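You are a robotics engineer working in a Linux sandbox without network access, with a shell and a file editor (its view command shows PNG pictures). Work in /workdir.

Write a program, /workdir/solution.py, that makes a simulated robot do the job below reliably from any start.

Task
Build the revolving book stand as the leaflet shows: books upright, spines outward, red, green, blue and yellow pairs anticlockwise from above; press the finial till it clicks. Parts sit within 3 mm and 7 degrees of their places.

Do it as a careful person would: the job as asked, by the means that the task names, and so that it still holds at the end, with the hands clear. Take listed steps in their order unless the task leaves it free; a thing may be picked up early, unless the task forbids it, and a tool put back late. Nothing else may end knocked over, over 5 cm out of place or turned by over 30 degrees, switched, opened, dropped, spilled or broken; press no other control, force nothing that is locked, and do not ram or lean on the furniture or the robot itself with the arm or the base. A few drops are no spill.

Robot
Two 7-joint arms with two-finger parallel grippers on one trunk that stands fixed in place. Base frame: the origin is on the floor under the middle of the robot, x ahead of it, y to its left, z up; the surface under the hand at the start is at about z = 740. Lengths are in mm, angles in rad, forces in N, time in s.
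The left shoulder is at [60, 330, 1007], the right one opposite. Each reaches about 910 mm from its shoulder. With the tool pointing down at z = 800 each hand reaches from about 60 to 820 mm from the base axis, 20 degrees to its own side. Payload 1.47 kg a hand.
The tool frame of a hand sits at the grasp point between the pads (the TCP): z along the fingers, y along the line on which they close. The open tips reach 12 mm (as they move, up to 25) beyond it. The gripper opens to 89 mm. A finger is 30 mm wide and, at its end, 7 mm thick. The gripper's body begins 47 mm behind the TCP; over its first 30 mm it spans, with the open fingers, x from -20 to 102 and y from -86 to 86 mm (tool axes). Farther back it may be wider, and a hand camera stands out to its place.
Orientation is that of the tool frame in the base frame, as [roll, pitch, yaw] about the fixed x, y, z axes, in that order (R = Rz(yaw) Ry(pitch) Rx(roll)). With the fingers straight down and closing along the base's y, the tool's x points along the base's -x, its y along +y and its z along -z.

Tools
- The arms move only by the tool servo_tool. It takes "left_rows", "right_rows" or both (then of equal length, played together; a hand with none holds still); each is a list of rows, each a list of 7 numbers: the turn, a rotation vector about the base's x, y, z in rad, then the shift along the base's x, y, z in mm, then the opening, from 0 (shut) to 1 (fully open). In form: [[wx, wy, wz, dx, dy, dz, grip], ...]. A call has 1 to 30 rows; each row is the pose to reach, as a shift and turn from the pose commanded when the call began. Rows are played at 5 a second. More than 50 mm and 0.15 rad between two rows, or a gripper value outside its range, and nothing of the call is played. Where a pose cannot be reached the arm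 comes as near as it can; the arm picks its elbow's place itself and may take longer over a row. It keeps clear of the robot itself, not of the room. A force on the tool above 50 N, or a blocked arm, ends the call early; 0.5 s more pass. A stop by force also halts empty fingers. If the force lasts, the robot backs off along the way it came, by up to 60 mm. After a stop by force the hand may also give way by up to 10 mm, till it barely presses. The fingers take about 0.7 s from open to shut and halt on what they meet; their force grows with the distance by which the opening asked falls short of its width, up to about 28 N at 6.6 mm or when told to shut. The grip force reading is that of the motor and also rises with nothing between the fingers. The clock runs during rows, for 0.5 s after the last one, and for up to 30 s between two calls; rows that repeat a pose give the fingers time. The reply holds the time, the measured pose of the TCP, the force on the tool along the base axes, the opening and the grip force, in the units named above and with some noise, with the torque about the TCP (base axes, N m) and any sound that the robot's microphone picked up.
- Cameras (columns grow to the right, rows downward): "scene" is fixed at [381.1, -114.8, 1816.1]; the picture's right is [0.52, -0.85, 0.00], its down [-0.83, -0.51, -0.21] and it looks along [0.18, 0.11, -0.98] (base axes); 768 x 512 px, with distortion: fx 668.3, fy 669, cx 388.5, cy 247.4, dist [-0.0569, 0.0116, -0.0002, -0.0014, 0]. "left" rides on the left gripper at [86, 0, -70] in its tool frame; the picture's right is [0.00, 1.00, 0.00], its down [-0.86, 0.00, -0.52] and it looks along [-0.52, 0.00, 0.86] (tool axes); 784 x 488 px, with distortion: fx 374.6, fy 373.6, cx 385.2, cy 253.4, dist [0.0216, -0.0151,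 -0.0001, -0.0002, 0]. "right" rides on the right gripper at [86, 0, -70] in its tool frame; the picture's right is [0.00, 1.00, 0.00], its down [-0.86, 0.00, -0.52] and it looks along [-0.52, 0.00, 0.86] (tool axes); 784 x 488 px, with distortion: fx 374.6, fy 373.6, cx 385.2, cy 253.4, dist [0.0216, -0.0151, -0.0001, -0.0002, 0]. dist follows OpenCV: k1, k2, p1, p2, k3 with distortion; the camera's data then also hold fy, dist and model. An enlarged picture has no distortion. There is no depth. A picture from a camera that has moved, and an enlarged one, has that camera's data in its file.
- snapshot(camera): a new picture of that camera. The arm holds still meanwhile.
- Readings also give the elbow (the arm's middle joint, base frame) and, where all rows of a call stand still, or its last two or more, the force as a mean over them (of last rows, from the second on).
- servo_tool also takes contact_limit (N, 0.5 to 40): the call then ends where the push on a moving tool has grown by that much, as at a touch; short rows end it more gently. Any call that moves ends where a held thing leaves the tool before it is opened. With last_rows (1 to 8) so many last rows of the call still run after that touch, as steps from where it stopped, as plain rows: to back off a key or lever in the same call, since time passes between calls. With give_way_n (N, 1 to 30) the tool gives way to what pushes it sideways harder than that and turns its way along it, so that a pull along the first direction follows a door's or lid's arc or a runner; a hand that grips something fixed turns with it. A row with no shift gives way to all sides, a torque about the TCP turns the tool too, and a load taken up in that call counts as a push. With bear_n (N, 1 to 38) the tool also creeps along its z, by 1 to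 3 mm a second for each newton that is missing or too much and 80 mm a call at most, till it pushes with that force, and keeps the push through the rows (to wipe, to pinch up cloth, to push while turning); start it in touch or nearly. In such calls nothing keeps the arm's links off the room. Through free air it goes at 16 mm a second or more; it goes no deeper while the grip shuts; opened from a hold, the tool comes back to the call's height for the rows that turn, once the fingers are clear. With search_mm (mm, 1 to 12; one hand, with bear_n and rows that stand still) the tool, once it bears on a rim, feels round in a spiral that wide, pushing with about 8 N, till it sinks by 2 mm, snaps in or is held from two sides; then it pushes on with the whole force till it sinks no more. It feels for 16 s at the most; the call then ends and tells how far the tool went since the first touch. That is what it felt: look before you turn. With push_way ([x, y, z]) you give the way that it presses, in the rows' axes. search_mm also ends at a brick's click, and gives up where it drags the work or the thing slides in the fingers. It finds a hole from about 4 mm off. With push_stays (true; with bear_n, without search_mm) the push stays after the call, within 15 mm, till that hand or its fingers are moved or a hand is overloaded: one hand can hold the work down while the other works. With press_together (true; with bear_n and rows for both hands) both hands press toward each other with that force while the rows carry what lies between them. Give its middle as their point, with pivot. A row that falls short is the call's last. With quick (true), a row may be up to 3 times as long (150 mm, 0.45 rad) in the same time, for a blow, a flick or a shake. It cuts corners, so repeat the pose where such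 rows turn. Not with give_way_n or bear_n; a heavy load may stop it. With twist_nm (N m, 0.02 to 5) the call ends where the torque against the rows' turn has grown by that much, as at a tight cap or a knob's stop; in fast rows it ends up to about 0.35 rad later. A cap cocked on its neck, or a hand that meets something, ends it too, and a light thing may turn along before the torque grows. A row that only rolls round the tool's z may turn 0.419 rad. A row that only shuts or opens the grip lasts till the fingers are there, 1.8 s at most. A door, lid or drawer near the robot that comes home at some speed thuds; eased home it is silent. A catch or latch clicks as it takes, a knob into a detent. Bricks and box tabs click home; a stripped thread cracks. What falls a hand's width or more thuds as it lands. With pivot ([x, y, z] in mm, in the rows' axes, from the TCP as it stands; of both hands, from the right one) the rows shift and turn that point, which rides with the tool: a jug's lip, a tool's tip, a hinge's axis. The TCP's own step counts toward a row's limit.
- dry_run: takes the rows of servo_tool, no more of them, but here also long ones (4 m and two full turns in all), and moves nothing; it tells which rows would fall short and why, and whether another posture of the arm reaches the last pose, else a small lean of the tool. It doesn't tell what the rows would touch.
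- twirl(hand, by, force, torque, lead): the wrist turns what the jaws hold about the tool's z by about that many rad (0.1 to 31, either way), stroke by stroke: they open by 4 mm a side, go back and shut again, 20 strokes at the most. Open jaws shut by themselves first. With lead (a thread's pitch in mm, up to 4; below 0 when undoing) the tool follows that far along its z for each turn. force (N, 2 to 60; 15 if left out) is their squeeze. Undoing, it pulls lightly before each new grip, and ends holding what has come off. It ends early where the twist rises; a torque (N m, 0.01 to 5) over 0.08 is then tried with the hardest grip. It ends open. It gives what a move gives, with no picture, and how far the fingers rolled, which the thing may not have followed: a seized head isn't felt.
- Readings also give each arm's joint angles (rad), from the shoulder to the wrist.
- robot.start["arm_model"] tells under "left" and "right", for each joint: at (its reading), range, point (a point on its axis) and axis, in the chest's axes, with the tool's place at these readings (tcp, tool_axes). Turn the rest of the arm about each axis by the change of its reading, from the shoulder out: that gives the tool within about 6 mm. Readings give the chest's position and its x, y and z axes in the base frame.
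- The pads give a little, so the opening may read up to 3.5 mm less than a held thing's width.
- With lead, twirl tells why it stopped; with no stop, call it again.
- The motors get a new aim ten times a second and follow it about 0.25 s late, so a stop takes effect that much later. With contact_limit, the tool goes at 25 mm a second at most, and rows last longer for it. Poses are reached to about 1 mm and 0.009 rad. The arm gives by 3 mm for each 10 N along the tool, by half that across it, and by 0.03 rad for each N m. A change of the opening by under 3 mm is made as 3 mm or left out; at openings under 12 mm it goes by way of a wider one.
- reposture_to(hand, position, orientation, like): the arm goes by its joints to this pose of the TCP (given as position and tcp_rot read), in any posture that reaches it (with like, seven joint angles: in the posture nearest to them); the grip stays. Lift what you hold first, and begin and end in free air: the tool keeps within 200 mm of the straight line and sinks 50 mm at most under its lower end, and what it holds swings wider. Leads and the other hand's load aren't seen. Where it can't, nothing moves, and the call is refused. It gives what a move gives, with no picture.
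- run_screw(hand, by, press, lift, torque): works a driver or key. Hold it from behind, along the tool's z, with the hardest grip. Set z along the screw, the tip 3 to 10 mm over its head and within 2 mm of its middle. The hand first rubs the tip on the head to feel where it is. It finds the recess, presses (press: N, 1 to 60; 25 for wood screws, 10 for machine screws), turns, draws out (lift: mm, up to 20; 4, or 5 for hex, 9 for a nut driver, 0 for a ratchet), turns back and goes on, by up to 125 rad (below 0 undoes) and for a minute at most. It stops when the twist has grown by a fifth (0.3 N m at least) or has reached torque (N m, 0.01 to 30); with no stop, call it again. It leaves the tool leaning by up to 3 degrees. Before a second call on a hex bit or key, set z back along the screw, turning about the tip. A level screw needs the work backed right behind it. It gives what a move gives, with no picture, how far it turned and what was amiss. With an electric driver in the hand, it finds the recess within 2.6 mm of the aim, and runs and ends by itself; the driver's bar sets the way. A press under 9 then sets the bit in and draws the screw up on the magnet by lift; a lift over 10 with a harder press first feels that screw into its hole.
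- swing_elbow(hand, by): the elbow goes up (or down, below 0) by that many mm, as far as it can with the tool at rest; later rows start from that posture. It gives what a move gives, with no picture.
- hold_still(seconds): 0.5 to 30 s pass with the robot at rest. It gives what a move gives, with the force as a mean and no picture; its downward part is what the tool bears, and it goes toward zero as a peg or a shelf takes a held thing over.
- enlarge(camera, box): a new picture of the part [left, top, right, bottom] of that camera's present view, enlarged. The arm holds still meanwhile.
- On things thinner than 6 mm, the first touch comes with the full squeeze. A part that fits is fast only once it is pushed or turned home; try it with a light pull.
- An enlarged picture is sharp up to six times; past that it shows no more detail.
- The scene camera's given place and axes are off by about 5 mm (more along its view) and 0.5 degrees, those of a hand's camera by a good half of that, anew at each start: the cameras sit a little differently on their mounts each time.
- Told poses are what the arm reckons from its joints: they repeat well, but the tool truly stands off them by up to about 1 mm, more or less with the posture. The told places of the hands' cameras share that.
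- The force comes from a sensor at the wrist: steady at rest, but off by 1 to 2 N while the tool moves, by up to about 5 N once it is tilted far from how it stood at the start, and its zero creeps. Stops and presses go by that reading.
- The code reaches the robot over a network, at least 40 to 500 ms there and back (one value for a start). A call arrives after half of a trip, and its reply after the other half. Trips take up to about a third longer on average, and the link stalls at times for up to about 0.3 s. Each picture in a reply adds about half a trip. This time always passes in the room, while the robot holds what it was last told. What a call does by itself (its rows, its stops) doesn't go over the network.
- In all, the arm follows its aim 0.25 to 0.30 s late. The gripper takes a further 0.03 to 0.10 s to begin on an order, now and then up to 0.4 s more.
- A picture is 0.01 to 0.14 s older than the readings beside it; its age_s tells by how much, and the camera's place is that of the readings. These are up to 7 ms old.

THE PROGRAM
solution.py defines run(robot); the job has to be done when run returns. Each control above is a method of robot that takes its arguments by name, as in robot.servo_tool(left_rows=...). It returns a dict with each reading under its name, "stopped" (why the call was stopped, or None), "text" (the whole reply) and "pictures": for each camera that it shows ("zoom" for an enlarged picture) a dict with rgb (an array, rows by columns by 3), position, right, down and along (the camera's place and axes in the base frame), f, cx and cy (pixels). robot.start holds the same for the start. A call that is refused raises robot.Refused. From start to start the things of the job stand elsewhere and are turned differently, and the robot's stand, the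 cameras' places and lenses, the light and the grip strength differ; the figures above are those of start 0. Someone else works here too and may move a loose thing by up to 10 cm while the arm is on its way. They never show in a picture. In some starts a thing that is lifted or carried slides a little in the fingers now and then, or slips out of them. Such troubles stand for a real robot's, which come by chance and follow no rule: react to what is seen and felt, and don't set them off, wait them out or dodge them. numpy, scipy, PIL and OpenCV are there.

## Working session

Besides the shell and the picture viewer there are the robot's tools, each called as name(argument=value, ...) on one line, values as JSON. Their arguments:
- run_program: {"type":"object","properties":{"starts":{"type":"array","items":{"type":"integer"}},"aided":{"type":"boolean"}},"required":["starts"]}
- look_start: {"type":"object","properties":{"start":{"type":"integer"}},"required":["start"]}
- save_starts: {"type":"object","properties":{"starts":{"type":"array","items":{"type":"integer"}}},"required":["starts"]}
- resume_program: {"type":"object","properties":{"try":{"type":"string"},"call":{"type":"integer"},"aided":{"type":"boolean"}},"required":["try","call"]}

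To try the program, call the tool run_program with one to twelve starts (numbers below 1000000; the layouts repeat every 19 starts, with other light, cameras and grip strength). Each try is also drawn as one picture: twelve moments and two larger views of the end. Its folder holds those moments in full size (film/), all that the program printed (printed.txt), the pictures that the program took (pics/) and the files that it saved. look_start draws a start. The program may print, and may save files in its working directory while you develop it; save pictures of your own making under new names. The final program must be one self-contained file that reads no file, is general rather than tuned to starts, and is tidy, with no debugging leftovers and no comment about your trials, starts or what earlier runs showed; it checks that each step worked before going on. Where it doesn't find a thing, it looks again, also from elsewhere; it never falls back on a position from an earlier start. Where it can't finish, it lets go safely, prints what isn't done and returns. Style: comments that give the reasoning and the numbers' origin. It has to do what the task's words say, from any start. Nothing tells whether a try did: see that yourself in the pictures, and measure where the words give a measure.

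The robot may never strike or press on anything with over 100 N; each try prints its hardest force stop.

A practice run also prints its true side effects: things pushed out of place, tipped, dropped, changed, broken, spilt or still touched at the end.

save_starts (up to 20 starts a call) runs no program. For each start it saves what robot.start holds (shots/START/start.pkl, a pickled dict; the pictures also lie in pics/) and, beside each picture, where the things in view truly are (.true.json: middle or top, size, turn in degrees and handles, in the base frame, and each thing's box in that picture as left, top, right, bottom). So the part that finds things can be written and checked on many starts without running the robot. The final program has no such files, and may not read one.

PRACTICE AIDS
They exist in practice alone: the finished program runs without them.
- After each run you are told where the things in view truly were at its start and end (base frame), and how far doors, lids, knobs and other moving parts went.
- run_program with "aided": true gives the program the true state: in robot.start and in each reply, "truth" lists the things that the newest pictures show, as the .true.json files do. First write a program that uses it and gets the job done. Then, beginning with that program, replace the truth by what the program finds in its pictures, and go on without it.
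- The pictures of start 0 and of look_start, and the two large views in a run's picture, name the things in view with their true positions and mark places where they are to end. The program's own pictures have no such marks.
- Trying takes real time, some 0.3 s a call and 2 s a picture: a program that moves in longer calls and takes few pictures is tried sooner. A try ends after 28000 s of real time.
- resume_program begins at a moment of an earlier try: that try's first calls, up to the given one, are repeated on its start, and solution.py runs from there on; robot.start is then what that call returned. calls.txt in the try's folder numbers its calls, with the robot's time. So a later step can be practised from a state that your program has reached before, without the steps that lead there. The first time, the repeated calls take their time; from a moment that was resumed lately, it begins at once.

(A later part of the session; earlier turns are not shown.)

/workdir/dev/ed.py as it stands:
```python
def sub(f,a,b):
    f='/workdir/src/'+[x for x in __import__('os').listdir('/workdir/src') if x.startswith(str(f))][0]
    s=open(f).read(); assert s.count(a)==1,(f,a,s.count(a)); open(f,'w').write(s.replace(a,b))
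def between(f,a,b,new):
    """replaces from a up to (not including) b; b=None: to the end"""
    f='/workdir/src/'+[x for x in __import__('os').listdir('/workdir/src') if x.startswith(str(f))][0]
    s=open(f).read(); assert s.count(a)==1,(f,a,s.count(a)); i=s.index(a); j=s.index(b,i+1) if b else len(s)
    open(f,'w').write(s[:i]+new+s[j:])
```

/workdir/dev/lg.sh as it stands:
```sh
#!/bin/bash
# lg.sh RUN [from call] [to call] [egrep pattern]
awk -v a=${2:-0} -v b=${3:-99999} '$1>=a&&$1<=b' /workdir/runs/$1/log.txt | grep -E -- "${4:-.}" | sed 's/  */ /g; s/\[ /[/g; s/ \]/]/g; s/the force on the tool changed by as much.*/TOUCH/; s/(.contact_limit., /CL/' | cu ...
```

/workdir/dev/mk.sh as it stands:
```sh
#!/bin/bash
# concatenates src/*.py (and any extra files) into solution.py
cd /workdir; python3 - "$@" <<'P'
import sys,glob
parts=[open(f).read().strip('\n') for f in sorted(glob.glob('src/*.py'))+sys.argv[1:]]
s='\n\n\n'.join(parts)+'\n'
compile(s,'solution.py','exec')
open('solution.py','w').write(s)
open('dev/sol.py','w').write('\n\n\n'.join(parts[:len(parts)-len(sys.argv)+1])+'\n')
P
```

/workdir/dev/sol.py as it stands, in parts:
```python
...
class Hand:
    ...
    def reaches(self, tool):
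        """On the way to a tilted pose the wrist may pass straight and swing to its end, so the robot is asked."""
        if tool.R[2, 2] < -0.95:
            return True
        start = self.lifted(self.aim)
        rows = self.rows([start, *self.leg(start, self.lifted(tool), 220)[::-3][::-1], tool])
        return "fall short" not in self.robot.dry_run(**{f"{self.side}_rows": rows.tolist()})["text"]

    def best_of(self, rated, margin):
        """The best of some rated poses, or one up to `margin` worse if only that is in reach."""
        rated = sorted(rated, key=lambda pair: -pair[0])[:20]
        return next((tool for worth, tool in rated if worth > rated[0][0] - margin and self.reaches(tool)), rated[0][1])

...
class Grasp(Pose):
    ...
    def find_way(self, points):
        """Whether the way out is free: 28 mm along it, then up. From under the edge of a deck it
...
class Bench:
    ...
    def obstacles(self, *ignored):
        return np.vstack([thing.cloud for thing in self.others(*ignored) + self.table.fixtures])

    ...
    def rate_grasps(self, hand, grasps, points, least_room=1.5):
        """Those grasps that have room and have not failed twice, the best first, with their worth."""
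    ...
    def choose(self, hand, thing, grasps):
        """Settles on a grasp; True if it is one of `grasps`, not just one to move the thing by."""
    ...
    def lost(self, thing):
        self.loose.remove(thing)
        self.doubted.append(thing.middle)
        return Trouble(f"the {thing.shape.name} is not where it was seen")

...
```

View /workdir/dev/a.png

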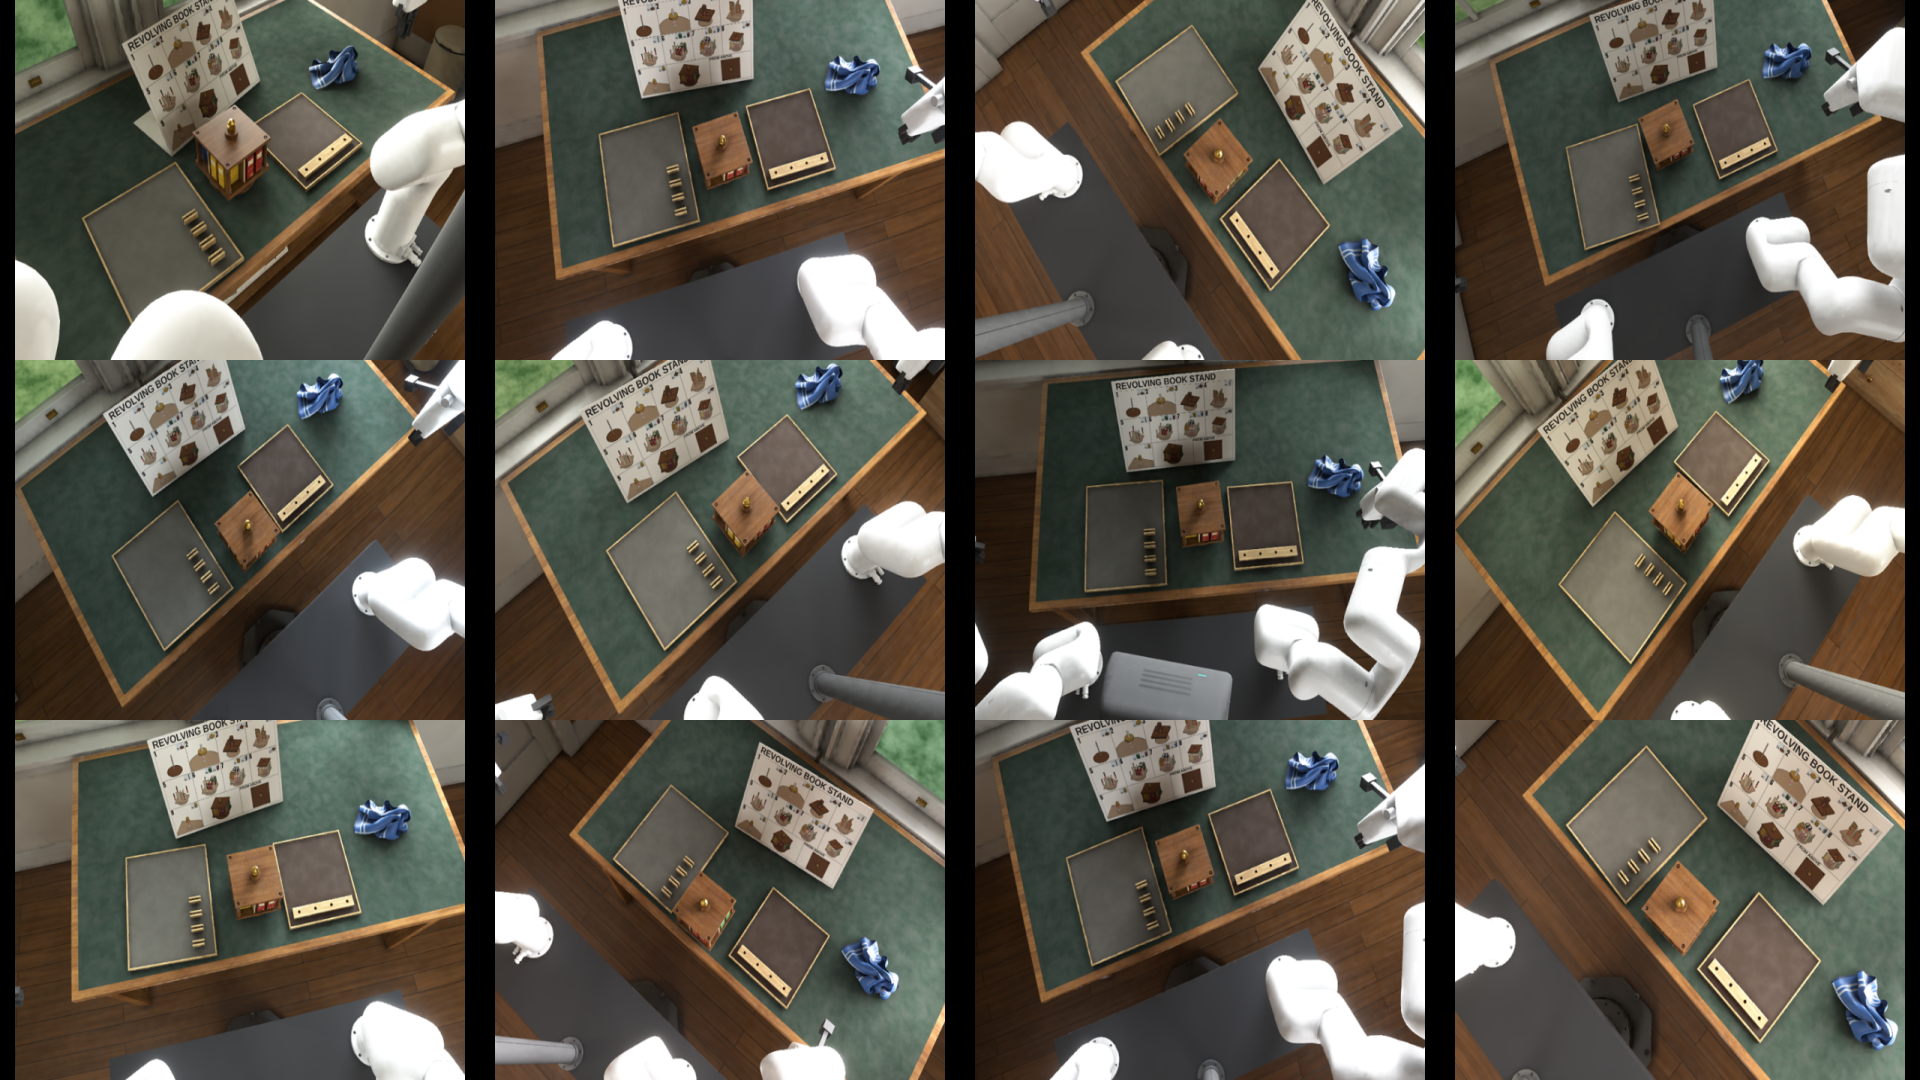

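```bash
cd /workdir/dev && python - <<'E'
from ed import *
between(30,'    def choose(self','    def lost(self','''    def choose(self, hand, thing, grasps):
        """Settles on a grasp; True if it is one of `grasps`, not just one to move the thing by.
        One that the arm is said to fall short of is tried only when there is no other."""
        points, choices = self.obstacles(thing), []
        for kind, least_room in ((grasps, 1.5), (any_grasps, 0.5), (partial(askew_grasps, spindle=self.spindle), 0.5)):
            rated = self.rate_grasps(hand, kind(thing), points, least_room)
            rated = list(itertools.islice((pair for pair in rated if pair[1].find_way(points)), 20))
            if rated:
                self.trying = hand.best_of(rated, 20)
                if hand.reaches(self.trying):
                    return kind is grasps
                choices.append((self.trying, kind is grasps))
        self.trying, wanted = choices[0] if choices else (None, False)
        return wanted

''')
E
./mk.sh; cd ..; W=170 dev/lg.sh 040_start137 972 986 '.' | grep -v swi; echo;  W=170 dev/lg.sh 040_start139 0 2000 'PRINT|PICK (finial)' | sed 's/lean \[[^]]*\]//g'; echo; W=250 dev/lg.sh 040_start152 0 100 'PRINT|RESTOCK|deck'
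```

```text
972 1473 . r ser 2 [0. 0. -8.9] CL6) -> [597.1, -361.7, 793.1] F [-1.2, 0.3, -0.1] o 24.10 j357 [-0.22 -2.13 2.6] 
973 1475 . r ser 6 [0. 0. -8.2] CL3) -> [598.0, -361.9, 788.1] F [-1.1, 0.4, 0.6] o 24.10 j357 [-0.21 -2.15 2.62] {'stopped': "stopped in row 6 (right hand): TOUCH
973 1475 LOWER yellow book None [623.03 -376.24 739.34] 740.03
974 1476 . r ser 1 [0. 0. 0.] -> [597.0, -361.5, 788.0] F [-1.2, 0.2, 0.3] o 33.10 j357 [-0.21 -2.15 2.62] 
975 1478 . r ser 4 [0. 0. 30.] -> [597.0, -361.5, 817.5] F [-1.3, 0.4, 0.4] o 33.10 j357 [-0.23 -2.05 2.5] 
976 1479 . r ser 4 [0. 0. 130.8] -> [597.2, -361.6, 949.1] F [-1.1, 0.2, 0.2] o 33.10 j357 [-0.26 -1.47 1.8] 
978 1482 . r ser 8 [103.9 -59.1 -2.9] -> [701.3, -420.5, 944.9] F [-1.0, -0.4, -0.7] o 33.10 j357 [-0.11 0.07 0.34] 
979 1484 . r ser 2 [-0.1 -0.1 -5.8] -> [700.9, -420.6, 939.9] F [-1.2, -0.2, -0.3] o 33.10 j357 [-0.11 0.07 0.34] 
980 1484 fit#689 book [230] s=0.79 [621.96 -376.41 738.69] yaw -29.70 lean [0.15 -0.06] step [-0.57 -0.7 -1.31] [-0.02 0.16 0.11]
980 1484 fit#690 book [230] s=0.79 [621.98 -376.4 740.06] yaw 150.31 lean [0.02 0.01] step [-1.55 0.68 0.06] [0.02 -0.02 0.12]
981 1485 . r ser 2 [0. 0. 6.] -> [701.0, -420.7, 945.9] F [-1.2, -0.2, -0.8] o 33.10 j357 [-0.11 0.07 0.34] 
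982 1487 . r ser 3 [-84.2 -4.4 0.] -> [616.9, -424.9, 946.6] F [-1.3, -0.1, -0.4] o 33.10 j357 [-0.13 0.05 0.32] 
983 1487 fit#691 book [231] s=0.88 [622.39 -376.08 738.64] yaw -29.42 lean [0.24 -0.17] step [0.29 0.47 -0.05] [0.05 0.13 0.28]
983 1487 fit#692 book [231] s=0.88 [622.39 -376.07 738.68] yaw -29.42 lean [0.25 -0.19] step [0.01 -0. 0.04] [0.01 0.02 0.]
983 1487 fit#693 book [231] s=0.76 [621.87 -376.08 740.14] yaw 150.22 lean [-0.11 -0.03] step [-1.51 0.3 1.5] [-0.06 0.37 -0.36]
984 1488 . r ser 3 [22.9 39.3 -0.1] -> [639.8, -386.0, 945.2] F [-1.2, -0.1, -0.6] o 33.10 j357 [-0.11 0.05 0.39] 
985 1490 . r ser 4 [-0.1 0.1 -92.] -> [639.5, -385.6, 853.3] F [-1.2, -0.1, -0.5] o 33.10 j357 [-0.1 0.06 0.38] 
986 1490 fit#694 book [232] s=0.83 [622.51 -376.34 738.98] yaw -29.65 lean [0.13 -0.01] step [0.11 -0.12 0.3] [-0.09 -0.19 -0.23]
986 1490 PICK yellow book [623.22 -376.68 740.] yaw -29.65 lean [0. -0.] up [-0. -0. 1.] bottom 740.00 grasp [640.16 -386.33 816.92] yaw 150.35 lean [-0. 0.] w 24.00 room

102 179 PICK finial [472.98 120.08 752.25] yaw 178.93  up [-0.99 -0. -0.1] bottom 740.00 grasp [455.86 132.4 769.79] yaw 88.93  w 31.00
106 188 PRINT the lower deck, attempt 1: the fingers missed the finial
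588 812 PRINT blue book 1, attempt 1: the blue book does not go down onto the deck
662 921 PRINT blue book 2, attempt 1: the blue book slipped out of the fingers
794 1097 PRINT yellow book 2, attempt 1: the yellow book does not go down onto the deck
926 1300 PRINT the finial, attempt 1: the finial is not where it was seen
959 1363 PRINT the finial, attempt 2: the finial is not where it was seen
976 1395 PICK finial [379.75 123.03 752.86] yaw -138.28  up [-0.99 -0. -0.13] bottom 740.00 grasp [366.17 110.93 769.69] yaw -138.28 lean [30.58 26.98
1010 1458 PICK finial [645.29 92.45 752.87] yaw 60.60  up [-0.99 0. -0.13] bottom 740.00 grasp [652.88 105.9 770.87] yaw -119.40  w 22

17 26 RESTOCK missing [] 2 post [481. -357. 751.] -0; post [480. -246. 753.] -0; post [481. -301. 752.] 0; post [481. -189. 752.] 0; blue book [656. -187. 750.] 178; red book [654. -244. 745.] -178; green book [538. -183. 749.] 55; yellow book [588. 
31 57 fit#39 lower deck [6, 7, 8, 9] s=0.55 [672.35 306.49 748.22] yaw -3.31 lean [0.04 -0.1] step [0.83 1.44 3.22] [0.1 0.05 -0.81]
31 57 fit#40 lower deck [6, 7, 8, 9] s=0.37 [507.07 312.36 746.11] yaw -3.24 lean [0.08 0.39] step [2.13 0.28 1.11] [-0.39 0.06 -0.74]
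31 57 fit#41 top deck [6, 7, 8, 9] s=0.52 [507.13 312.7 752.97] yaw -3.22 lean [0.12 0.4] step [0.77 -2.69 7.97] [-0.41 0.1 -0.73]
31 57 fit#42 top deck [6, 7, 8, 9] s=0.44 [672.47 306.17 755.77] yaw -3.16 lean [0.25 -0.29] step [-0.59 2.59 10.77] [0.28 0.27 -0.66]
31 57 RESTOCK missing [('lower deck', None)] 3 finial [653. 166. 751.] -0; bearing ring [705. 56. 745.] 0; partition [578. 162. 753.] 87; partition [443. -260. 749.] 90; partition [492. 166. 751.] 81; partition [447. 169. 758.] 87; top deck [507. 313
31 57 PRINT looking the kit over, attempt 1: no lower deck is in sight
40 89 fit#80 top deck [10, 11, 12, 13] s=0.32 [505.35 312.07 748.1] yaw -3.08 lean [0.4 0.21] step [-1.67 -0.73 -4.88] [0.18 0.29 0.14]
40 89 fit#81 lower deck [10, 11, 12, 13] s=0.45 [666.08 307.11 745.33] yaw -3.44 lean [-0.19 0.08] step [-2.6 0.56 0.33] [-0.07 -0.19 -0.94]
40 89 fit#82 lower deck [10, 11, 12, 13] s=0.27 [502.59 311.55 737.12] yaw 86.65 lean [4.98 -2.5] step [-0.8 -3.55 -1.66] [5.72 -0.7 -4.21]
40 89 fit#83 lower deck [10, 11, 12, 13] s=0.26 [502.27 311.56 739.87] yaw 87.20 lean [4. -5.23] step [-2.98 -2.41 1.02] [4.11 -5.15 -3.67]
40 89 fit#84 lower deck [10, 11, 12, 13] s=0.23 [498.96 316.93 741.46] yaw -92.99 lean [2.95 0.78] step [-4.81 -0.41 1.55] [-3.75 -3.57 -0.73]
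40 89 fit#85 lower deck [10, 11, 12, 13] s=0.26 [501.36 311.62 736.46] yaw -92.56 lean [2.92 -2.2] step [2.95 2.25 -3.26] [-3.01 2.08 -0.32]
40 89 fit#86 lower deck [10, 11, 12, 13] s=0.28 [502.56 316.84 736.66] yaw 176.90 lean [5.67 -0.2] step [-5.91 -3.29 -1.5] [0.15 -7.01 -0.47]
40 89 fit#87 lower deck [10, 11, 12, 13] s=0.27 [502.36 311.52 739.02] yaw 176.75 lean [4.26 -4.6] step [-4.98 5.73 0.95] [-4.39 -4.48 -0.44]
40 89 fit#88 lower deck [10, 11, 12, 13] s=0.28 [502.55 316.84 736.66] yaw 176.90 lean [5.69 -0.12] step [-5.12 -4.6 -0.58] [1.41 -6.25 -1.75]
40 89 fit#89 lower deck [10, 11, 12, 13] s=0.28 [502.79 316.83 734.68] yaw 176.87 lean [4.17 0.34] step [-4.1 -4.95 -2.29] [0.5 -4.16 -1.73]
40 89 fit#90 lower deck [10, 11, 12, 13] s=0.26 [498.08 317.01 738.92] yaw 86.89 lean [-0.18 -0.07] step [1.28 4.3 -0.11] [1.36 -3.06 -2.6]
40 89 fit#91 lower deck [10, 11, 12, 13] s=0.28 [501.24 317.37 739.54] yaw 85.62 lean [5.57 2.] step [3.43 -3.6 0.08] [5.48 2.24 -3.74]
40 89 fit#92 lower deck [10, 11, 12, 13] s=0.19 [605.91 305.69 741.32] yaw -3.19 lean [-1.7 -5.08] step [0.69 -0.61 -0.11] [1.01 2.13 3.49]
40 89 fit#93 lower deck [10, 11, 12, 13] s=0.19 [606.08 305.76 740.98] yaw -3.35 lean [-1.81 -5.34] step [0.79 -0.74 -0.48] [5.47 -1.32 3.43]
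40 89 fit#94 lower deck [10, 11, 12, 13] s=0.11 [586.07 324.51 764.06] yaw -166.99 lean [17.27 -18.1] step [2.92 0.96 -0.61] [-3.83 -5.37 -1.52]
40 89 fit#95 lower deck [10, 11, 12, 13] s=0.12 [601.59 307.07 759.03] yaw -172.61 lean [7.85 7.92] step [-5.7 -0.7 -1.88] [6.56 -9.17 -9.51]
40 89 fit#96 lower deck [10, 11, 12, 13] s=0.25 [661.39 311.74 747.16] yaw 5.87 lean [-13.54 3.08] step [5.69 2.13 2.78] [0.29 -13.89 -21.84]
40 89 fit#97 lower deck [10, 11, 12, 13] s=0.12 [647.83 318.96 748.85] yaw 21.12 lean [3.57 -10.05] step [4.61 -1.02 4.46] [10.67 -0.87 -6.36]
40 89 fit#98 lower deck [10, 11, 12, 13] s=0.07 [644.6 298.39 748.43] yaw 27.11 lean [-4. 11.08] step [-3.13 0.04 1.29] [-4.45 -1.87 -0.67]
40 89 fit#99 lower deck [10, 11, 12, 13] s=0.08 [644.9 313.26 746.76] yaw 27.46 lean [-0.14 -7.19] step [-0.04 -1.57 0.41] [6.35 -3.44 -0.11]
40 89 fit#100 lower deck [10, 11, 12, 13] s=0.31 [666.83 306.67 741.95] yaw -88.12 lean [-9.03 3.87] step [1.37 6.9 2.23] [4.7 0.04 -1.18]
40 89 fit#101 lower deck [10, 11, 12, 13] s=0.27 [671.21 308.02 742.89] yaw -91.79 lean [-12.08 0.99] step [2.29 8.56 3.39] [12.07 -1.06 -4.39]
40 89 fit#102 top deck [10, 11, 12, 13] s=0.36 [497.49 316.99 746.26] yaw -3.10 lean [-0.45 -0.01] step [-3.22 2.85 1.26] [0.03 -0.44 -0.6]
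40 89 fit#103 top deck [10, 11, 12, 13] s=0.35 [669.95 307.89 743.58] yaw -3.12 lean [0.08 -0.05] step [-1.66 2.81 -1.42] [0.05 0.09 -0.62]
40 89 fit#104 top deck [10, 11, 12, 13] s=0.40 [497.57 317.06 742.71] yaw 176.82 lean [-4.3 0.53] step [4.18 3. 2.47] [1.32 4.21 -0.64]
40 89 fit#105 top deck [10, 11, 12, 13] s=0.40 [497.62 317.02 742.67] yaw 176.81 lean [-4.18 0.54] step [4.1 3.09 2.37] [0.34 4.2 -0.69]
40 89 fit#106 top deck [10, 11, 12, 13] s=0.39 [503.05 316.78 741.9] yaw 86.71 lean [4.08 0.4] step [-1.89 2.91 1.28] [4.86 1.27 0.31]
40 89 fit#107 top deck [10, 11, 12, 13] s=0.37 [502.06 317.13 743.87] yaw 86.02 lean [3.81 1.87] step [-1.35 4. 3.19] [3.68 2.12 -0.32]
40 89 fit#108 top deck [10, 11, 12, 13] s=0.41 [502.73 311. 742.76] yaw 176.76 lean [4.13 -1.76] step [-1.19 -0.78 -0.4] [1.01 -2.27 -2.81]
40 89 fit#109 top deck [10, 11, 12, 13] s=0.39 [502.82 311.13 743.] yaw 176.65 lean [4.69 -1.42] step [-1.39 -0.99 -0.17] [-1.27 -4.74 -2.85]
40 89 fit#110 top deck [10, 11, 12, 13] s=0.39 [503.04 316.77 741.79] yaw 176.75 lean [3.95 0.45] step [-0.52 -0.13 -0.56] [3.62 -2.03 -1.35]
40 89 fit#111 top deck [10, 11, 12, 13] s=0.39 [503.01 316.76 741.78] yaw 176.74 lean [3.9 0.45] step [-0.46 -0.15 -0.58] [0.63 -3.87 -1.26]
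40 89 fit#112 top deck [10, 11, 12, 13] s=0.40 [501.5 317.25 745.62] yaw -4.03 lean [4.38 2.25] step [-3.79 7.6 1.32] [-3.1 6.21 -1.31]
40 89 fit#113 top deck [10, 11, 12, 13] s=0.37 [503.03 311.91 748.37] yaw -3.54 lean [9.07 -1.] step [-1.12 1.75 3.92] [0.51 9.12 -0.71]
40 89 fit#114 top deck [10, 11, 12, 13] s=0.35 [619.84 310.75 760.04] yaw 176.91 lean [0.47 -1.12] step [-1.45 0.46 4.05] [7.92 -5.71 3.61]
40 89 fit#115 top deck [10, 11, 12, 13] s=0.36 [623.11 310.53 760.49] yaw 176.87 lean [-0.55 -1.02] step [2.04 1.34 3.6] [-0.98 -0.57 3.69]
40 89 fit#116 top deck [10, 11, 12, 13] s=0.25 [629.18 309.72 748.69] yaw 86.83 lean [0.3 3.8] step [-0.5 2.88 0.2] [-2.37 -1.15 2.41]
40 89 fit#117 top deck [10, 11, 12, 13] s=0.22 [632.59 309.7 748.82] yaw 86.48 lean [0.4 4.] step [-0.13 -0.54 0.49] [0.07 4.01 2.14]
40 89 fit#118 top deck [10, 11, 12, 13] s=0.19 [624.52 310.47 768.23] yaw 87.28 lean [23.28 -2.13] step [0.32 0.98 -4.46] [-3.01 -2.44 -2.04]
40 89 fit#119 top deck [10, 11, 12, 13] s=0.16 [628.84 309.65 768.65] yaw 88.33 lean [3.14 12.88] step [2.33 2.26 -2.57] [2.06 12.9 -1.09]
40 89 fit#120 top deck [10, 11, 12, 13] s=0.06 [631. 327.5 745.01] yaw -37.86 lean [-0.31 3.47] step [2.11 -3.01 -0.33] [-2.09 0.66 2.05]
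40 89 fit#121 top deck [10, 11, 12, 13] s=0.06 [634.57 328.03 745.82] yaw -39.89 lean [-3.28 2.69] step [4.18 -0.79 0.6] [0.04 -4.25 -0.1]
40 89 fit#122 top deck [10, 11, 12, 13] s=0.42 [625.97 310.5 759.28] yaw -3.18 lean [1.93 -1.39] step [4.72 1.56 -0.8] [3.2 3.27 -6.31]
40 89 fit#123 top deck [10, 11, 12, 13] s=0.41 [626.34 309.79 756.69] yaw -3.50 lean [0.03 -2.98] step [4.6 0.54 2.16] [2.96 -0.36 -5.88]
40 89 RESTOCK missing [('lower deck', None)] 3 top deck [503. 311. 743.] 177; finial [653. 166. 751.] -0; bearing ring [705. 56. 745.] 0; partition [578. 162. 753.] 87; partition [443. -260. 749.] 90; partition [492. 166. 751.] 81; partition [447. 16
55 140 fit#138 top deck [14, 15, 16, 17] s=0.44 [501.05 311.77 751.99] yaw 176.59 lean [-0.63 -1.37] step [3.31 -0.94 9.02] [0.12 4.77 -0.18]
55 140 fit#139 lower deck [14, 15, 16, 17] s=0.32 [501.66 312.27 748.3] yaw -3.13 lean [0.32 -0.09] step [-3.05 -0.44 3.29] [0.08 0.33 -0.63]
55 140 fit#140 lower deck [14, 15, 16, 17] s=0.56 [672.42 306.72 748.06] yaw -3.36 lean [-0.02 -0.13] step [0.83 1.65 3.06] [0.13 -0.02 -0.86]
55 140 fit#141 lower deck [14, 15, 16, 17] s=0.25 [495.57 316.08 750.37] yaw -5.03 lean [-8.23 -4.22] step [1.89 5.06 3.82] [0.52 3.82 -0.05]
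55 140 fit#142 lower deck [14, 15, 16, 17] s=0.27 [499.78 312.64 746.68] yaw -1.33 lean [-10.3 -2.93] step [3.77 2.62 0.59] [3.55 -10.01 3.89]
55 140 fit#143 lower deck [14, 15, 16, 17] s=0.34 [501.18 312.02 746.64] yaw -93.32 lean [0.84 -2.72] step [-0.02 -4.15 5.63] [-1.85 -0.85 -0.85]
55 140 fit#144 lower deck [14, 15, 16, 17] s=0.35 [501.24 312.02 746.34] yaw -93.38 lean [0.91 -2.4] step [0.05 -4.13 5.26] [-1.03 2.35 -0.86]
55 140 fit#145 lower deck [14, 15, 16, 17] s=0.34 [501.86 311.94 747.76] yaw -93.24 lean [0.69 0.55] step [-5.23 -3.85 3.28] [-1.98 -2.62 -2.46]
55 140 fit#146 lower deck [14, 15, 16, 17] s=0.36 [507.15 312.31 746.43] yaw -93.20 lean [0.1 0.7] step [-5.66 0.86 2.04] [-0.07 -0.7 -2.42]
55 140 fit#147 lower deck [14, 15, 16, 17] s=0.34 [501.03 311.85 745.97] yaw -93.34 lean [-2.21 -1.69] step [-0.05 0.69 2.13] [-0.99 7.99 -10.6]
55 140 fit#148 lower deck [14, 15, 16, 17] s=0.34 [501.16 312.04 746.77] yaw -93.28 lean [0.57 -2.7] step [0.66 2.92 2.93] [-0.49 2.74 -10.43]
55 140 fit#149 lower deck [14, 15, 16, 17] s=0.29 [508.24 313.92 750.15] yaw 175.80 lean [-1.59 -2.88] step [-2.55 -0.58 3.46] [-6.89 -0.95 -9.59]
55 140 fit#150 lower deck [14, 15, 16, 17] s=0.36 [507.1 312.35 746.41] yaw 176.75 lean [-0.06 0.72] step [-2.68 -2.24 -0.17] [0.72 0.04 -8.49]
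55 140 fit#151 lower deck [14, 15, 16, 17] s=0.15 [601.44 286.2 790.7] yaw 26.81 lean [56.74 14.59] step [-0.17 4.24 -0.2] [-4.86 5.84 9.31]
55 140 fit#152 lower deck [14, 15, 16, 17] s=0.47 [585.21 295.28 819.36] yaw -3.62 lean [84.65 -3.18] step [-3.25 0.85 -10.12] [17.2 5.45 5.14]
55 140 fit#153 lower deck [14, 15, 16, 17] s=0.22 [609.08 306.11 748.67] yaw 89.83 lean [4.93 -10.3] step [2.78 2.77 3.4] [-2.69 -2.16 0.61]
55 140 fit#154 lower deck [14, 15, 16, 17] s=0.26 [607.52 306.46 750.66] yaw 86.51 lean [1.02 -4.48] step [7.31 7.13 6.86] [1.15 -4.39 -2.64]
55 140 fit#155 lower deck [14, 15, 16, 17] s=0.19 [572.67 302.11 802.76] yaw -27.07 lean [62.8 -27.19] step [-0.06 -0.48 -6.58] [-20.81 -1.17 3.56]
55 140 fit#156 lower deck [14, 15, 16, 17] s=0.16 [586.78 305.53 790.98] yaw -39.78 lean [49.48 -38.69] step [3.17 2.28 2.2] [-8.09 -10.35 -1.3]
55 140 fit#157 lower deck [14, 15, 16, 17] s=0.07 [610.07 336.26 743.04] yaw -57.92 lean [1.62 10.11] step [-0.99 -1.6 -1.38] [-1.77 3.08 -3.32]
55 140 fit#158 lower deck [14, 15, 16, 17] s=0.06 [609.91 344.4 743.29] yaw -55.41 lean [-0.06 -0.54] step [-1.13 -3.37 -0.36] [0.4 0.48 -1.57]
55 140 fit#159 top deck [14, 15, 16, 17] s=0.42 [672.28 306.27 755.93] yaw -3.31 lean [-0. -0.26] step [-0.84 2.69 10.93] [0.26 0.01 -0.81]
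55 140 fit#160 top deck [14, 15, 16, 17] s=0.35 [671.23 308.02 747.75] yaw -94.46 lean [-3.78 -7.15] step [-0.33 0.72 5.36] [6.52 6.96 -1.97]
55 140 fit#161 top deck [14, 15, 16, 17] s=0.32 [671.4 313.3 743.33] yaw -94.45 lean [-3.17 -11.1] step [-4.82 1.14 0.78] [2.58 11.27 -2.14]
55 140 fit#162 top deck [14, 15, 16, 17] s=0.42 [672.16 306.77 755.19] yaw -93.30 lean [-1.05 -0.39] step [-1.14 3.78 9.36] [4.7 -0.4 -0.98]
55 140 fit#163 top deck [14, 15, 16, 17] s=0.35 [671.29 307.97 747.33] yaw -94.04 lean [-1.76 -6.58] step [-0.97 3.36 1.17] [1.4 6.66 -1.67]
55 140 fit#164 top deck [14, 15, 16, 17] s=0.44 [672.64 306.96 754.65] yaw -93.28 lean [-0.59 -0.65] step [-0.73 3.65 9.75] [3.63 4.39 0.92]
55 140 fit#165 top deck [14, 15, 16, 17] s=0.35 [671.19 307.96 747.95] yaw -94.47 lean [-3.93 -7.13] step [-0.96 2.09 2.66] [3.4 7.41 -0.05]
55 140 fit#166 top deck [14, 15, 16, 17] s=0.36 [676.16 308.9 746.1] yaw -91.41 lean [2.42 -5.7] step [0.88 5.21 1.55] [1.58 5.89 -9.62]
55 140 fit#167 top deck [14, 15, 16, 17] s=0.35 [671.22 308.08 747.64] yaw -94.45 lean [-3.71 -7.19] step [1.11 -0.91 2.71] [3.99 7.07 -12.5]
55 140 fit#168 top deck [14, 15, 16, 17] s=0.41 [671.89 306.57 755.57] yaw -93.37 lean [-1.11 -0.35] step [-1.73 6.77 4.21] [2.18 1.09 -0.37]
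55 140 fit#169 top deck [14, 15, 16, 17] s=0.42 [671.92 306.56 755.55] yaw -93.49 lean [-1.09 -0.42] step [-1.75 6.89 4.03] [1.07 0.48 -0.49]
55 140 RESTOCK missing [] 3 finial [653. 166. 751.] -0; top deck [673. 307. 755.] -93; lower deck [507. 312. 746.] -93; bearing ring [704. 56. 745.] 0; partition [578. 162. 753.] 87; partition [444. -261. 749.] 89; partition [492. 165. 751.] 81; part
58 174 fit#202 lower deck [18] s=0.57 [497.71 310.75 741.36] yaw -93.18 lean [0.32 -0.16] step [2.73 -9.11 -5.11] [-0.27 0.85 0.02]
58 174 PRINT looking the kit over, attempt 2: the lower deck is not where it was seen
66 186 fit#203 lower deck [19, 20, 21, 22] s=0.20 [503.74 316.9 744.25] yaw -93.11 lean [-0.15 0.44] step [-4.19 -3.85 -2.14] [0.23 0.28 0.09]
66 186 fit#204 lower deck [19, 20, 21, 22] s=0.23 [499.08 316.37 741.43] yaw 176.55 lean [3.26 -0.35] step [2.51 -0.92 1.22] [-1.32 -6.42 -1.8]
66 186 fit#205 lower deck [19, 20, 21, 22] s=0.27 [503.08 316.88 738.42] yaw 176.99 lean [6.62 0.02] step [-4.17 -1.95 -2.19] [0.29 -6.61 -1.41]
66 186 fit#206 lower deck [19, 20, 21, 22] s=0.27 [502.3 315.88 738.3] yaw -92.91 lean [3.94 0.49] step [-0.98 4.77 -0.63] [-6.64 -0.99 -3.94]
66 186 fit#207 lower deck [19, 20, 21, 22] s=0.22 [501.71 317.9 739.72] yaw -91.10 lean [3.62 -3.38] step [0.19 3.93 0.97] [-3.63 3.38 -2.26]
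66 186 fit#208 lower deck [19, 20, 21, 22] s=0.22 [499.07 316.74 741.35] yaw 86.62 lean [3.24 -0.38] step [2.13 3.41 -1.48] [4.75 -4.63 -1.77]
66 186 fit#209 lower deck [19, 20, 21, 22] s=0.27 [502.83 312.44 738.16] yaw 86.68 lean [6.28 -0.44] step [-2.18 -3.01 -5.12] [6.3 -0.19 -1.84]
66 186 fit#210 lower deck [19, 20, 21, 22] s=0.26 [503.06 312.54 738.33] yaw 176.92 lean [0.09 -6.47] step [0.44 1.34 -1.59] [-3.96 -4.54 -4.19]
66 186 fit#211 lower deck [19, 20, 21, 22] s=0.26 [503.21 312.54 738.34] yaw 176.90 lean [0.28 -6.39] step [0.01 1.21 -1.66] [-6.38 -0.41 -3.95]
66 186 fit#212 lower deck [19, 20, 21, 22] s=0.28 [503.01 316.47 738.28] yaw 177.02 lean [6.3 -0.48] step [-1.7 -0.04 -2.95] [-2.01 -9.06 -2.6]
66 186 fit#213 lower deck [19, 20, 21, 22] s=0.28 [503.01 316.47 738.29] yaw 177.03 lean [6.3 -0.55] step [-1.84 0.1 -2.86] [-0.38 -6.32 -2.67]
66 186 RESTOCK missing [('lower deck', None)] 3 finial [653. 166. 751.] -0; top deck [673. 307. 755.] -93; bearing ring [704. 56. 745.] 0; partition [578. 162. 753.] 87; partition [444. -261. 749.] 89; partition [492. 165. 751.] 81; partition [447. 1
80 216 fit#220 top deck [23, 24, 25, 26] s=0.45 [672.26 305.73 758.95] yaw -93.19 lean [-0.26 -0.76] step [1.22 -0.21 4.32] [-0.33 0.08 0.09]
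80 216 fit#229 lower deck [23, 24, 25, 26] s=0.36 [507.43 312.89 746.64] yaw -3.22 lean [-0.06 0.46] step [2.34 0.87 1.64] [-0.46 -0.09 -0.72]
80 216 fit#230 lower deck [23, 24, 25, 26] s=0.58 [671.81 307.28 747.94] yaw -3.26 lean [0.2 -0.18] step [-1.05 0.59 2.93] [0.17 0.21 -0.76]
80 216 fit#231 lower deck [23, 24, 25, 26] s=0.58 [671.8 307.32 747.89] yaw -3.24 lean [0.24 -0.26] step [3.7 6.39 7.77] [-3.89 2.66 0.41]
80 216 fit#232 lower deck [23, 24, 25, 26] s=0.58 [671.96 307.25 748.02] yaw -3.29 lean [0.09 -0.28] step [3.4 5.74 8.49] [0.27 0.11 0.38]
80 216 fit#233 lower deck [23, 24, 25, 26] s=0.28 [504.97 312.91 742.38] yaw 86.99 lean [-1.26 -1.67] step [2.34 -0.18 4.12] [-0.51 -0.56 8.79]
80 216 fit#234 lower deck [23, 24, 25, 26] s=0.30 [504.4 312.61 743.99] yaw 87.23 lean [0.33 -2.37] step [1.55 -1.06 5.78] [0.63 -2.31 9.]
80 216 fit#235 lower deck [23, 24, 25, 26] s=0.32 [501.53 311.95 746.27] yaw 86.50 lean [-1.01 -1.58] step [-1.48 0.61 6.54] [5.43 2.19 4.52]
80 216 fit#236 lower deck [23, 24, 25, 26] s=0.30 [503.81 312.15 746.01] yaw 87.17 lean [0.91 -1.08] step [-0.78 -2.45 6.07] [1.03 -0.98 5.24]
80 216 fit#237 lower deck [23, 24, 25, 26] s=0.42 [669.38 305.85 750.47] yaw -0.48 lean [1.31 -5.06] step [-0.17 3.45 0.81] [0.49 -3.88 2.41]
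80 216 fit#238 lower deck [23, 24, 25, 26] s=0.58 [671.85 307.26 748.01] yaw -3.27 lean [0.16 -0.28] step [1.18 8.8 -1.18] [0.26 0.16 -0.62]
80 216 fit#239 lower deck [23, 24, 25, 26] s=0.31 [505.93 319.31 734.69] yaw -94.19 lean [-1.69 -3.68] step [-3.5 0.99 -3.57] [-1.2 0.44 4.91]
80 216 fit#240 lower deck [23, 24, 25, 26] s=0.31 [505.97 319.27 734.74] yaw -94.20 lean [-1.71 -3.68] step [-3.67 1.16 -3.26] [1.27 3.85 4.94]
80 216 fit#241 lower deck [23, 24, 25, 26] s=0.29 [504.21 317.2 746.] yaw -92.30 lean [1.97 -4.17] step [-2.45 2.87 6.98] [-4.1 1.05 3.13]
80 216 fit#242 lower deck [23, 24, 25, 26] s=0.30 [504.15 312.23 744.61] yaw -92.55 lean [0.63 -2.53] step [1.64 1.84 5.89] [-0.81 2.48 3.07]
80 216 fit#243 lower deck [23, 24, 25, 26] s=0.32 [650.08 304.1 755.72] yaw -3.07 lean [-0.46 -0.71] step [5.23 5.32 0.22] [-7.16 -8.65 -0.44]
80 216 fit#244 lower deck [23, 24, 25, 26] s=0.32 [651.23 304.5 757.19] yaw -2.63 lean [-3.71 -2.37] step [3.77 4.24 1.54] [2.48 -3.65 -0.16]
80 216 fit#245 lower deck [23, 24, 25, 26] s=0.33 [502.88 312.44 749.33] yaw 86.81 lean [2.57 0.46] step [-8.55 -0.81 3.4] [3.28 -9.95 1.82]
80 216 fit#246 lower deck [23, 24, 25, 26] s=0.29 [503.94 316.92 746.64] yaw 87.78 lean [2.09 -4.13] step [-7.06 -1.35 2.12] [2.35 -4.05 2.46]
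80 216 fit#247 lower deck [23, 24, 25, 26] s=0.43 [666.67 307.69 747.73] yaw 176.73 lean [0.12 -0.51] step [-9.5 7.59 3.32] [-13.35 4.64 -23.26]
80 216 fit#248 lower deck [23, 24, 25, 26] s=0.37 [669.62 303.17 753.6] yaw 177.32 lean [-9.54 -0.52] step [-3.65 9.43 8.76] [0.81 9.62 -22.85]
80 216 fit#249 lower deck [23, 24, 25, 26] s=0.26 [669.02 310.38 741.54] yaw 176.49 lean [-10.66 -11.99] step [-5.73 -1.43 1.87] [-9.02 14.6 -23.45]
80 216 fit#250 lower deck [23, 24, 25, 26] s=0.35 [669.3 302.99 744.98] yaw 176.70 lean [-10.31 0.39] step [-7.26 -3.82 6.28] [1.84 10.22 -22.65]
80 216 fit#251 top deck [23, 24, 25, 26] s=0.53 [507.4 313.34 753.32] yaw -3.19 lean [0.04 0.46] step [1. -2.03 8.32] [-0.46 0.01 -0.69]
80 216 fit#252 top deck [23, 24, 25, 26] s=0.65 [504.9 316.08 763.71] yaw 87.17 lean [-4.54 2.23] step [-1.11 -1.4 -4.03] [-11.2 -6.98 0.64]
80 216 fit#253 top deck [23, 24, 25, 26] s=0.62 [504.95 316.16 763.21] yaw 87.12 lean [-4.15 1.47] step [-1.4 -1.06 -3.53] [-4.24 -1.3 0.75]
80 216 fit#254 top deck [23, 24, 25, 26] s=0.65 [504.35 313.48 765.72] yaw 86.72 lean [-0.49 -3.88] step [0.77 -1.03 -4.78] [-7.38 0.41 0.45]
80 216 fit#255 top deck [23, 24, 25, 26] s=0.68 [504.25 313.91 769.32] yaw 86.89 lean [-0.58 0.07] step [-0.71 -0.27 -8.48] [-0.6 -0.06 0.54]
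80 216 fit#256 top deck [23, 24, 25, 26] s=0.61 [504.75 313.24 763.84] yaw 86.48 lean [-4.23 -2.46] step [0.64 1.42 -2.74] [-10.19 -2.39 0.33]
80 216 fit#257 top deck [23, 24, 25, 26] s=0.65 [504.8 313.39 761.54] yaw 86.98 lean [-1.99 -0.55] step [-0.14 1.25 -0.29] [-1.98 0.64 0.24]
80 216 fit#258 top deck [23, 24, 25, 26] s=0.53 [507.39 313.33 753.4] yaw -3.15 lean [0.09 0.68] step [-1.39 -2.55 2.42] [5.46 -2.61 0.44]
80 216 fit#259 top deck [23, 24, 25, 26] s=0.45 [508.17 315.99 753.87] yaw -3.88 lean [-1.78 -3.89] step [-0.97 -0.46 3.18] [4.02 -1.53 -0.32]
80 216 fit#260 top deck [23, 24, 25, 26] s=0.49 [502.88 312.21 756.49] yaw -3.01 lean [1.85 0.01] step [1.44 -3.63 1.54] [5.43 6.79 5.04]
80 216 fit#261 top deck [23, 24, 25, 26] s=0.50 [502.91 312.19 756.41] yaw -3.01 lean [1.97 0.07] step [1.33 -3.47 1.93] [-0.24 1.97 4.95]
80 216 RESTOCK missing [] 3 finial [645. 171. 761.] -27 up [-1. 0. -0.1]; top deck [507. 313. 753.] -3; lower deck [672. 307. 748.] -3; bearing ring [705. 57. 745.] 0; partition [576. 161. 758.] 86; partition [444. -263. 749.] 89; partition [490. 167
83 249 fit#294 lower deck [27] s=0.98 [663.44 302.6 747.86] yaw -3.03 lean [0.45 -0.41] step [-7.93 -5.22 -0.16] [0.11 0.36 0.26]
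85 253 fit#295 lower deck [28] s=0.99 [670.37 302.55 747.88] yaw -3.02 lean [0.53 0.17] step [6.96 0.79 0.08] [-0.58 0.06 0.01]
87 255 fit#296 lower deck [29] s=1.00 [671.75 305.16 748.21] yaw -3.06 lean [0.11 0.19] step [0.89 2.67 0.34] [0. -0.42 -0.04]
90 258 fit#297 lower deck [30] s=0.97 [670.91 309.83 747.99] yaw -3.00 lean [0.01 0.22] step [-1.18 4.64 -0.2] [-0.03 -0.1 0.05]
93 262 fit#298 lower deck [31] s=0.99 [663.55 310.57 747.93] yaw -3.06 lean [-0.1 -0.31] step [-7.45 -0.09 -0.06] [0.54 -0.08 -0.06]
93 262 fit#299 lower deck [23, 24, 25, 26] s=0.92 [666.31 307.19 747.09] yaw -2.74 lean [0.21 -0.27] step [-0.46 0.64 -0.91] [0.19 0.06 -0.01]
93 262 fit#301 top deck [23, 24, 25, 26] s=0.93 [500.53 315.11 747.44] yaw -2.77 lean [0.03 -0.13] step [0.06 -0.41 2.44] [0.13 0.04 -0.27]
93 262 RESTOCK missing [] 3 finial [642. 175. 758.] -26 up [-1. 0. -0.1]; bearing ring [701. 57. 735.] -0; partition [573. 163. 747.] 88; partition [532. 165. 747.] 88; partition [490. 166. 747.] 87; partition [446. 170. 748.] 87; top deck [501. 315.
```

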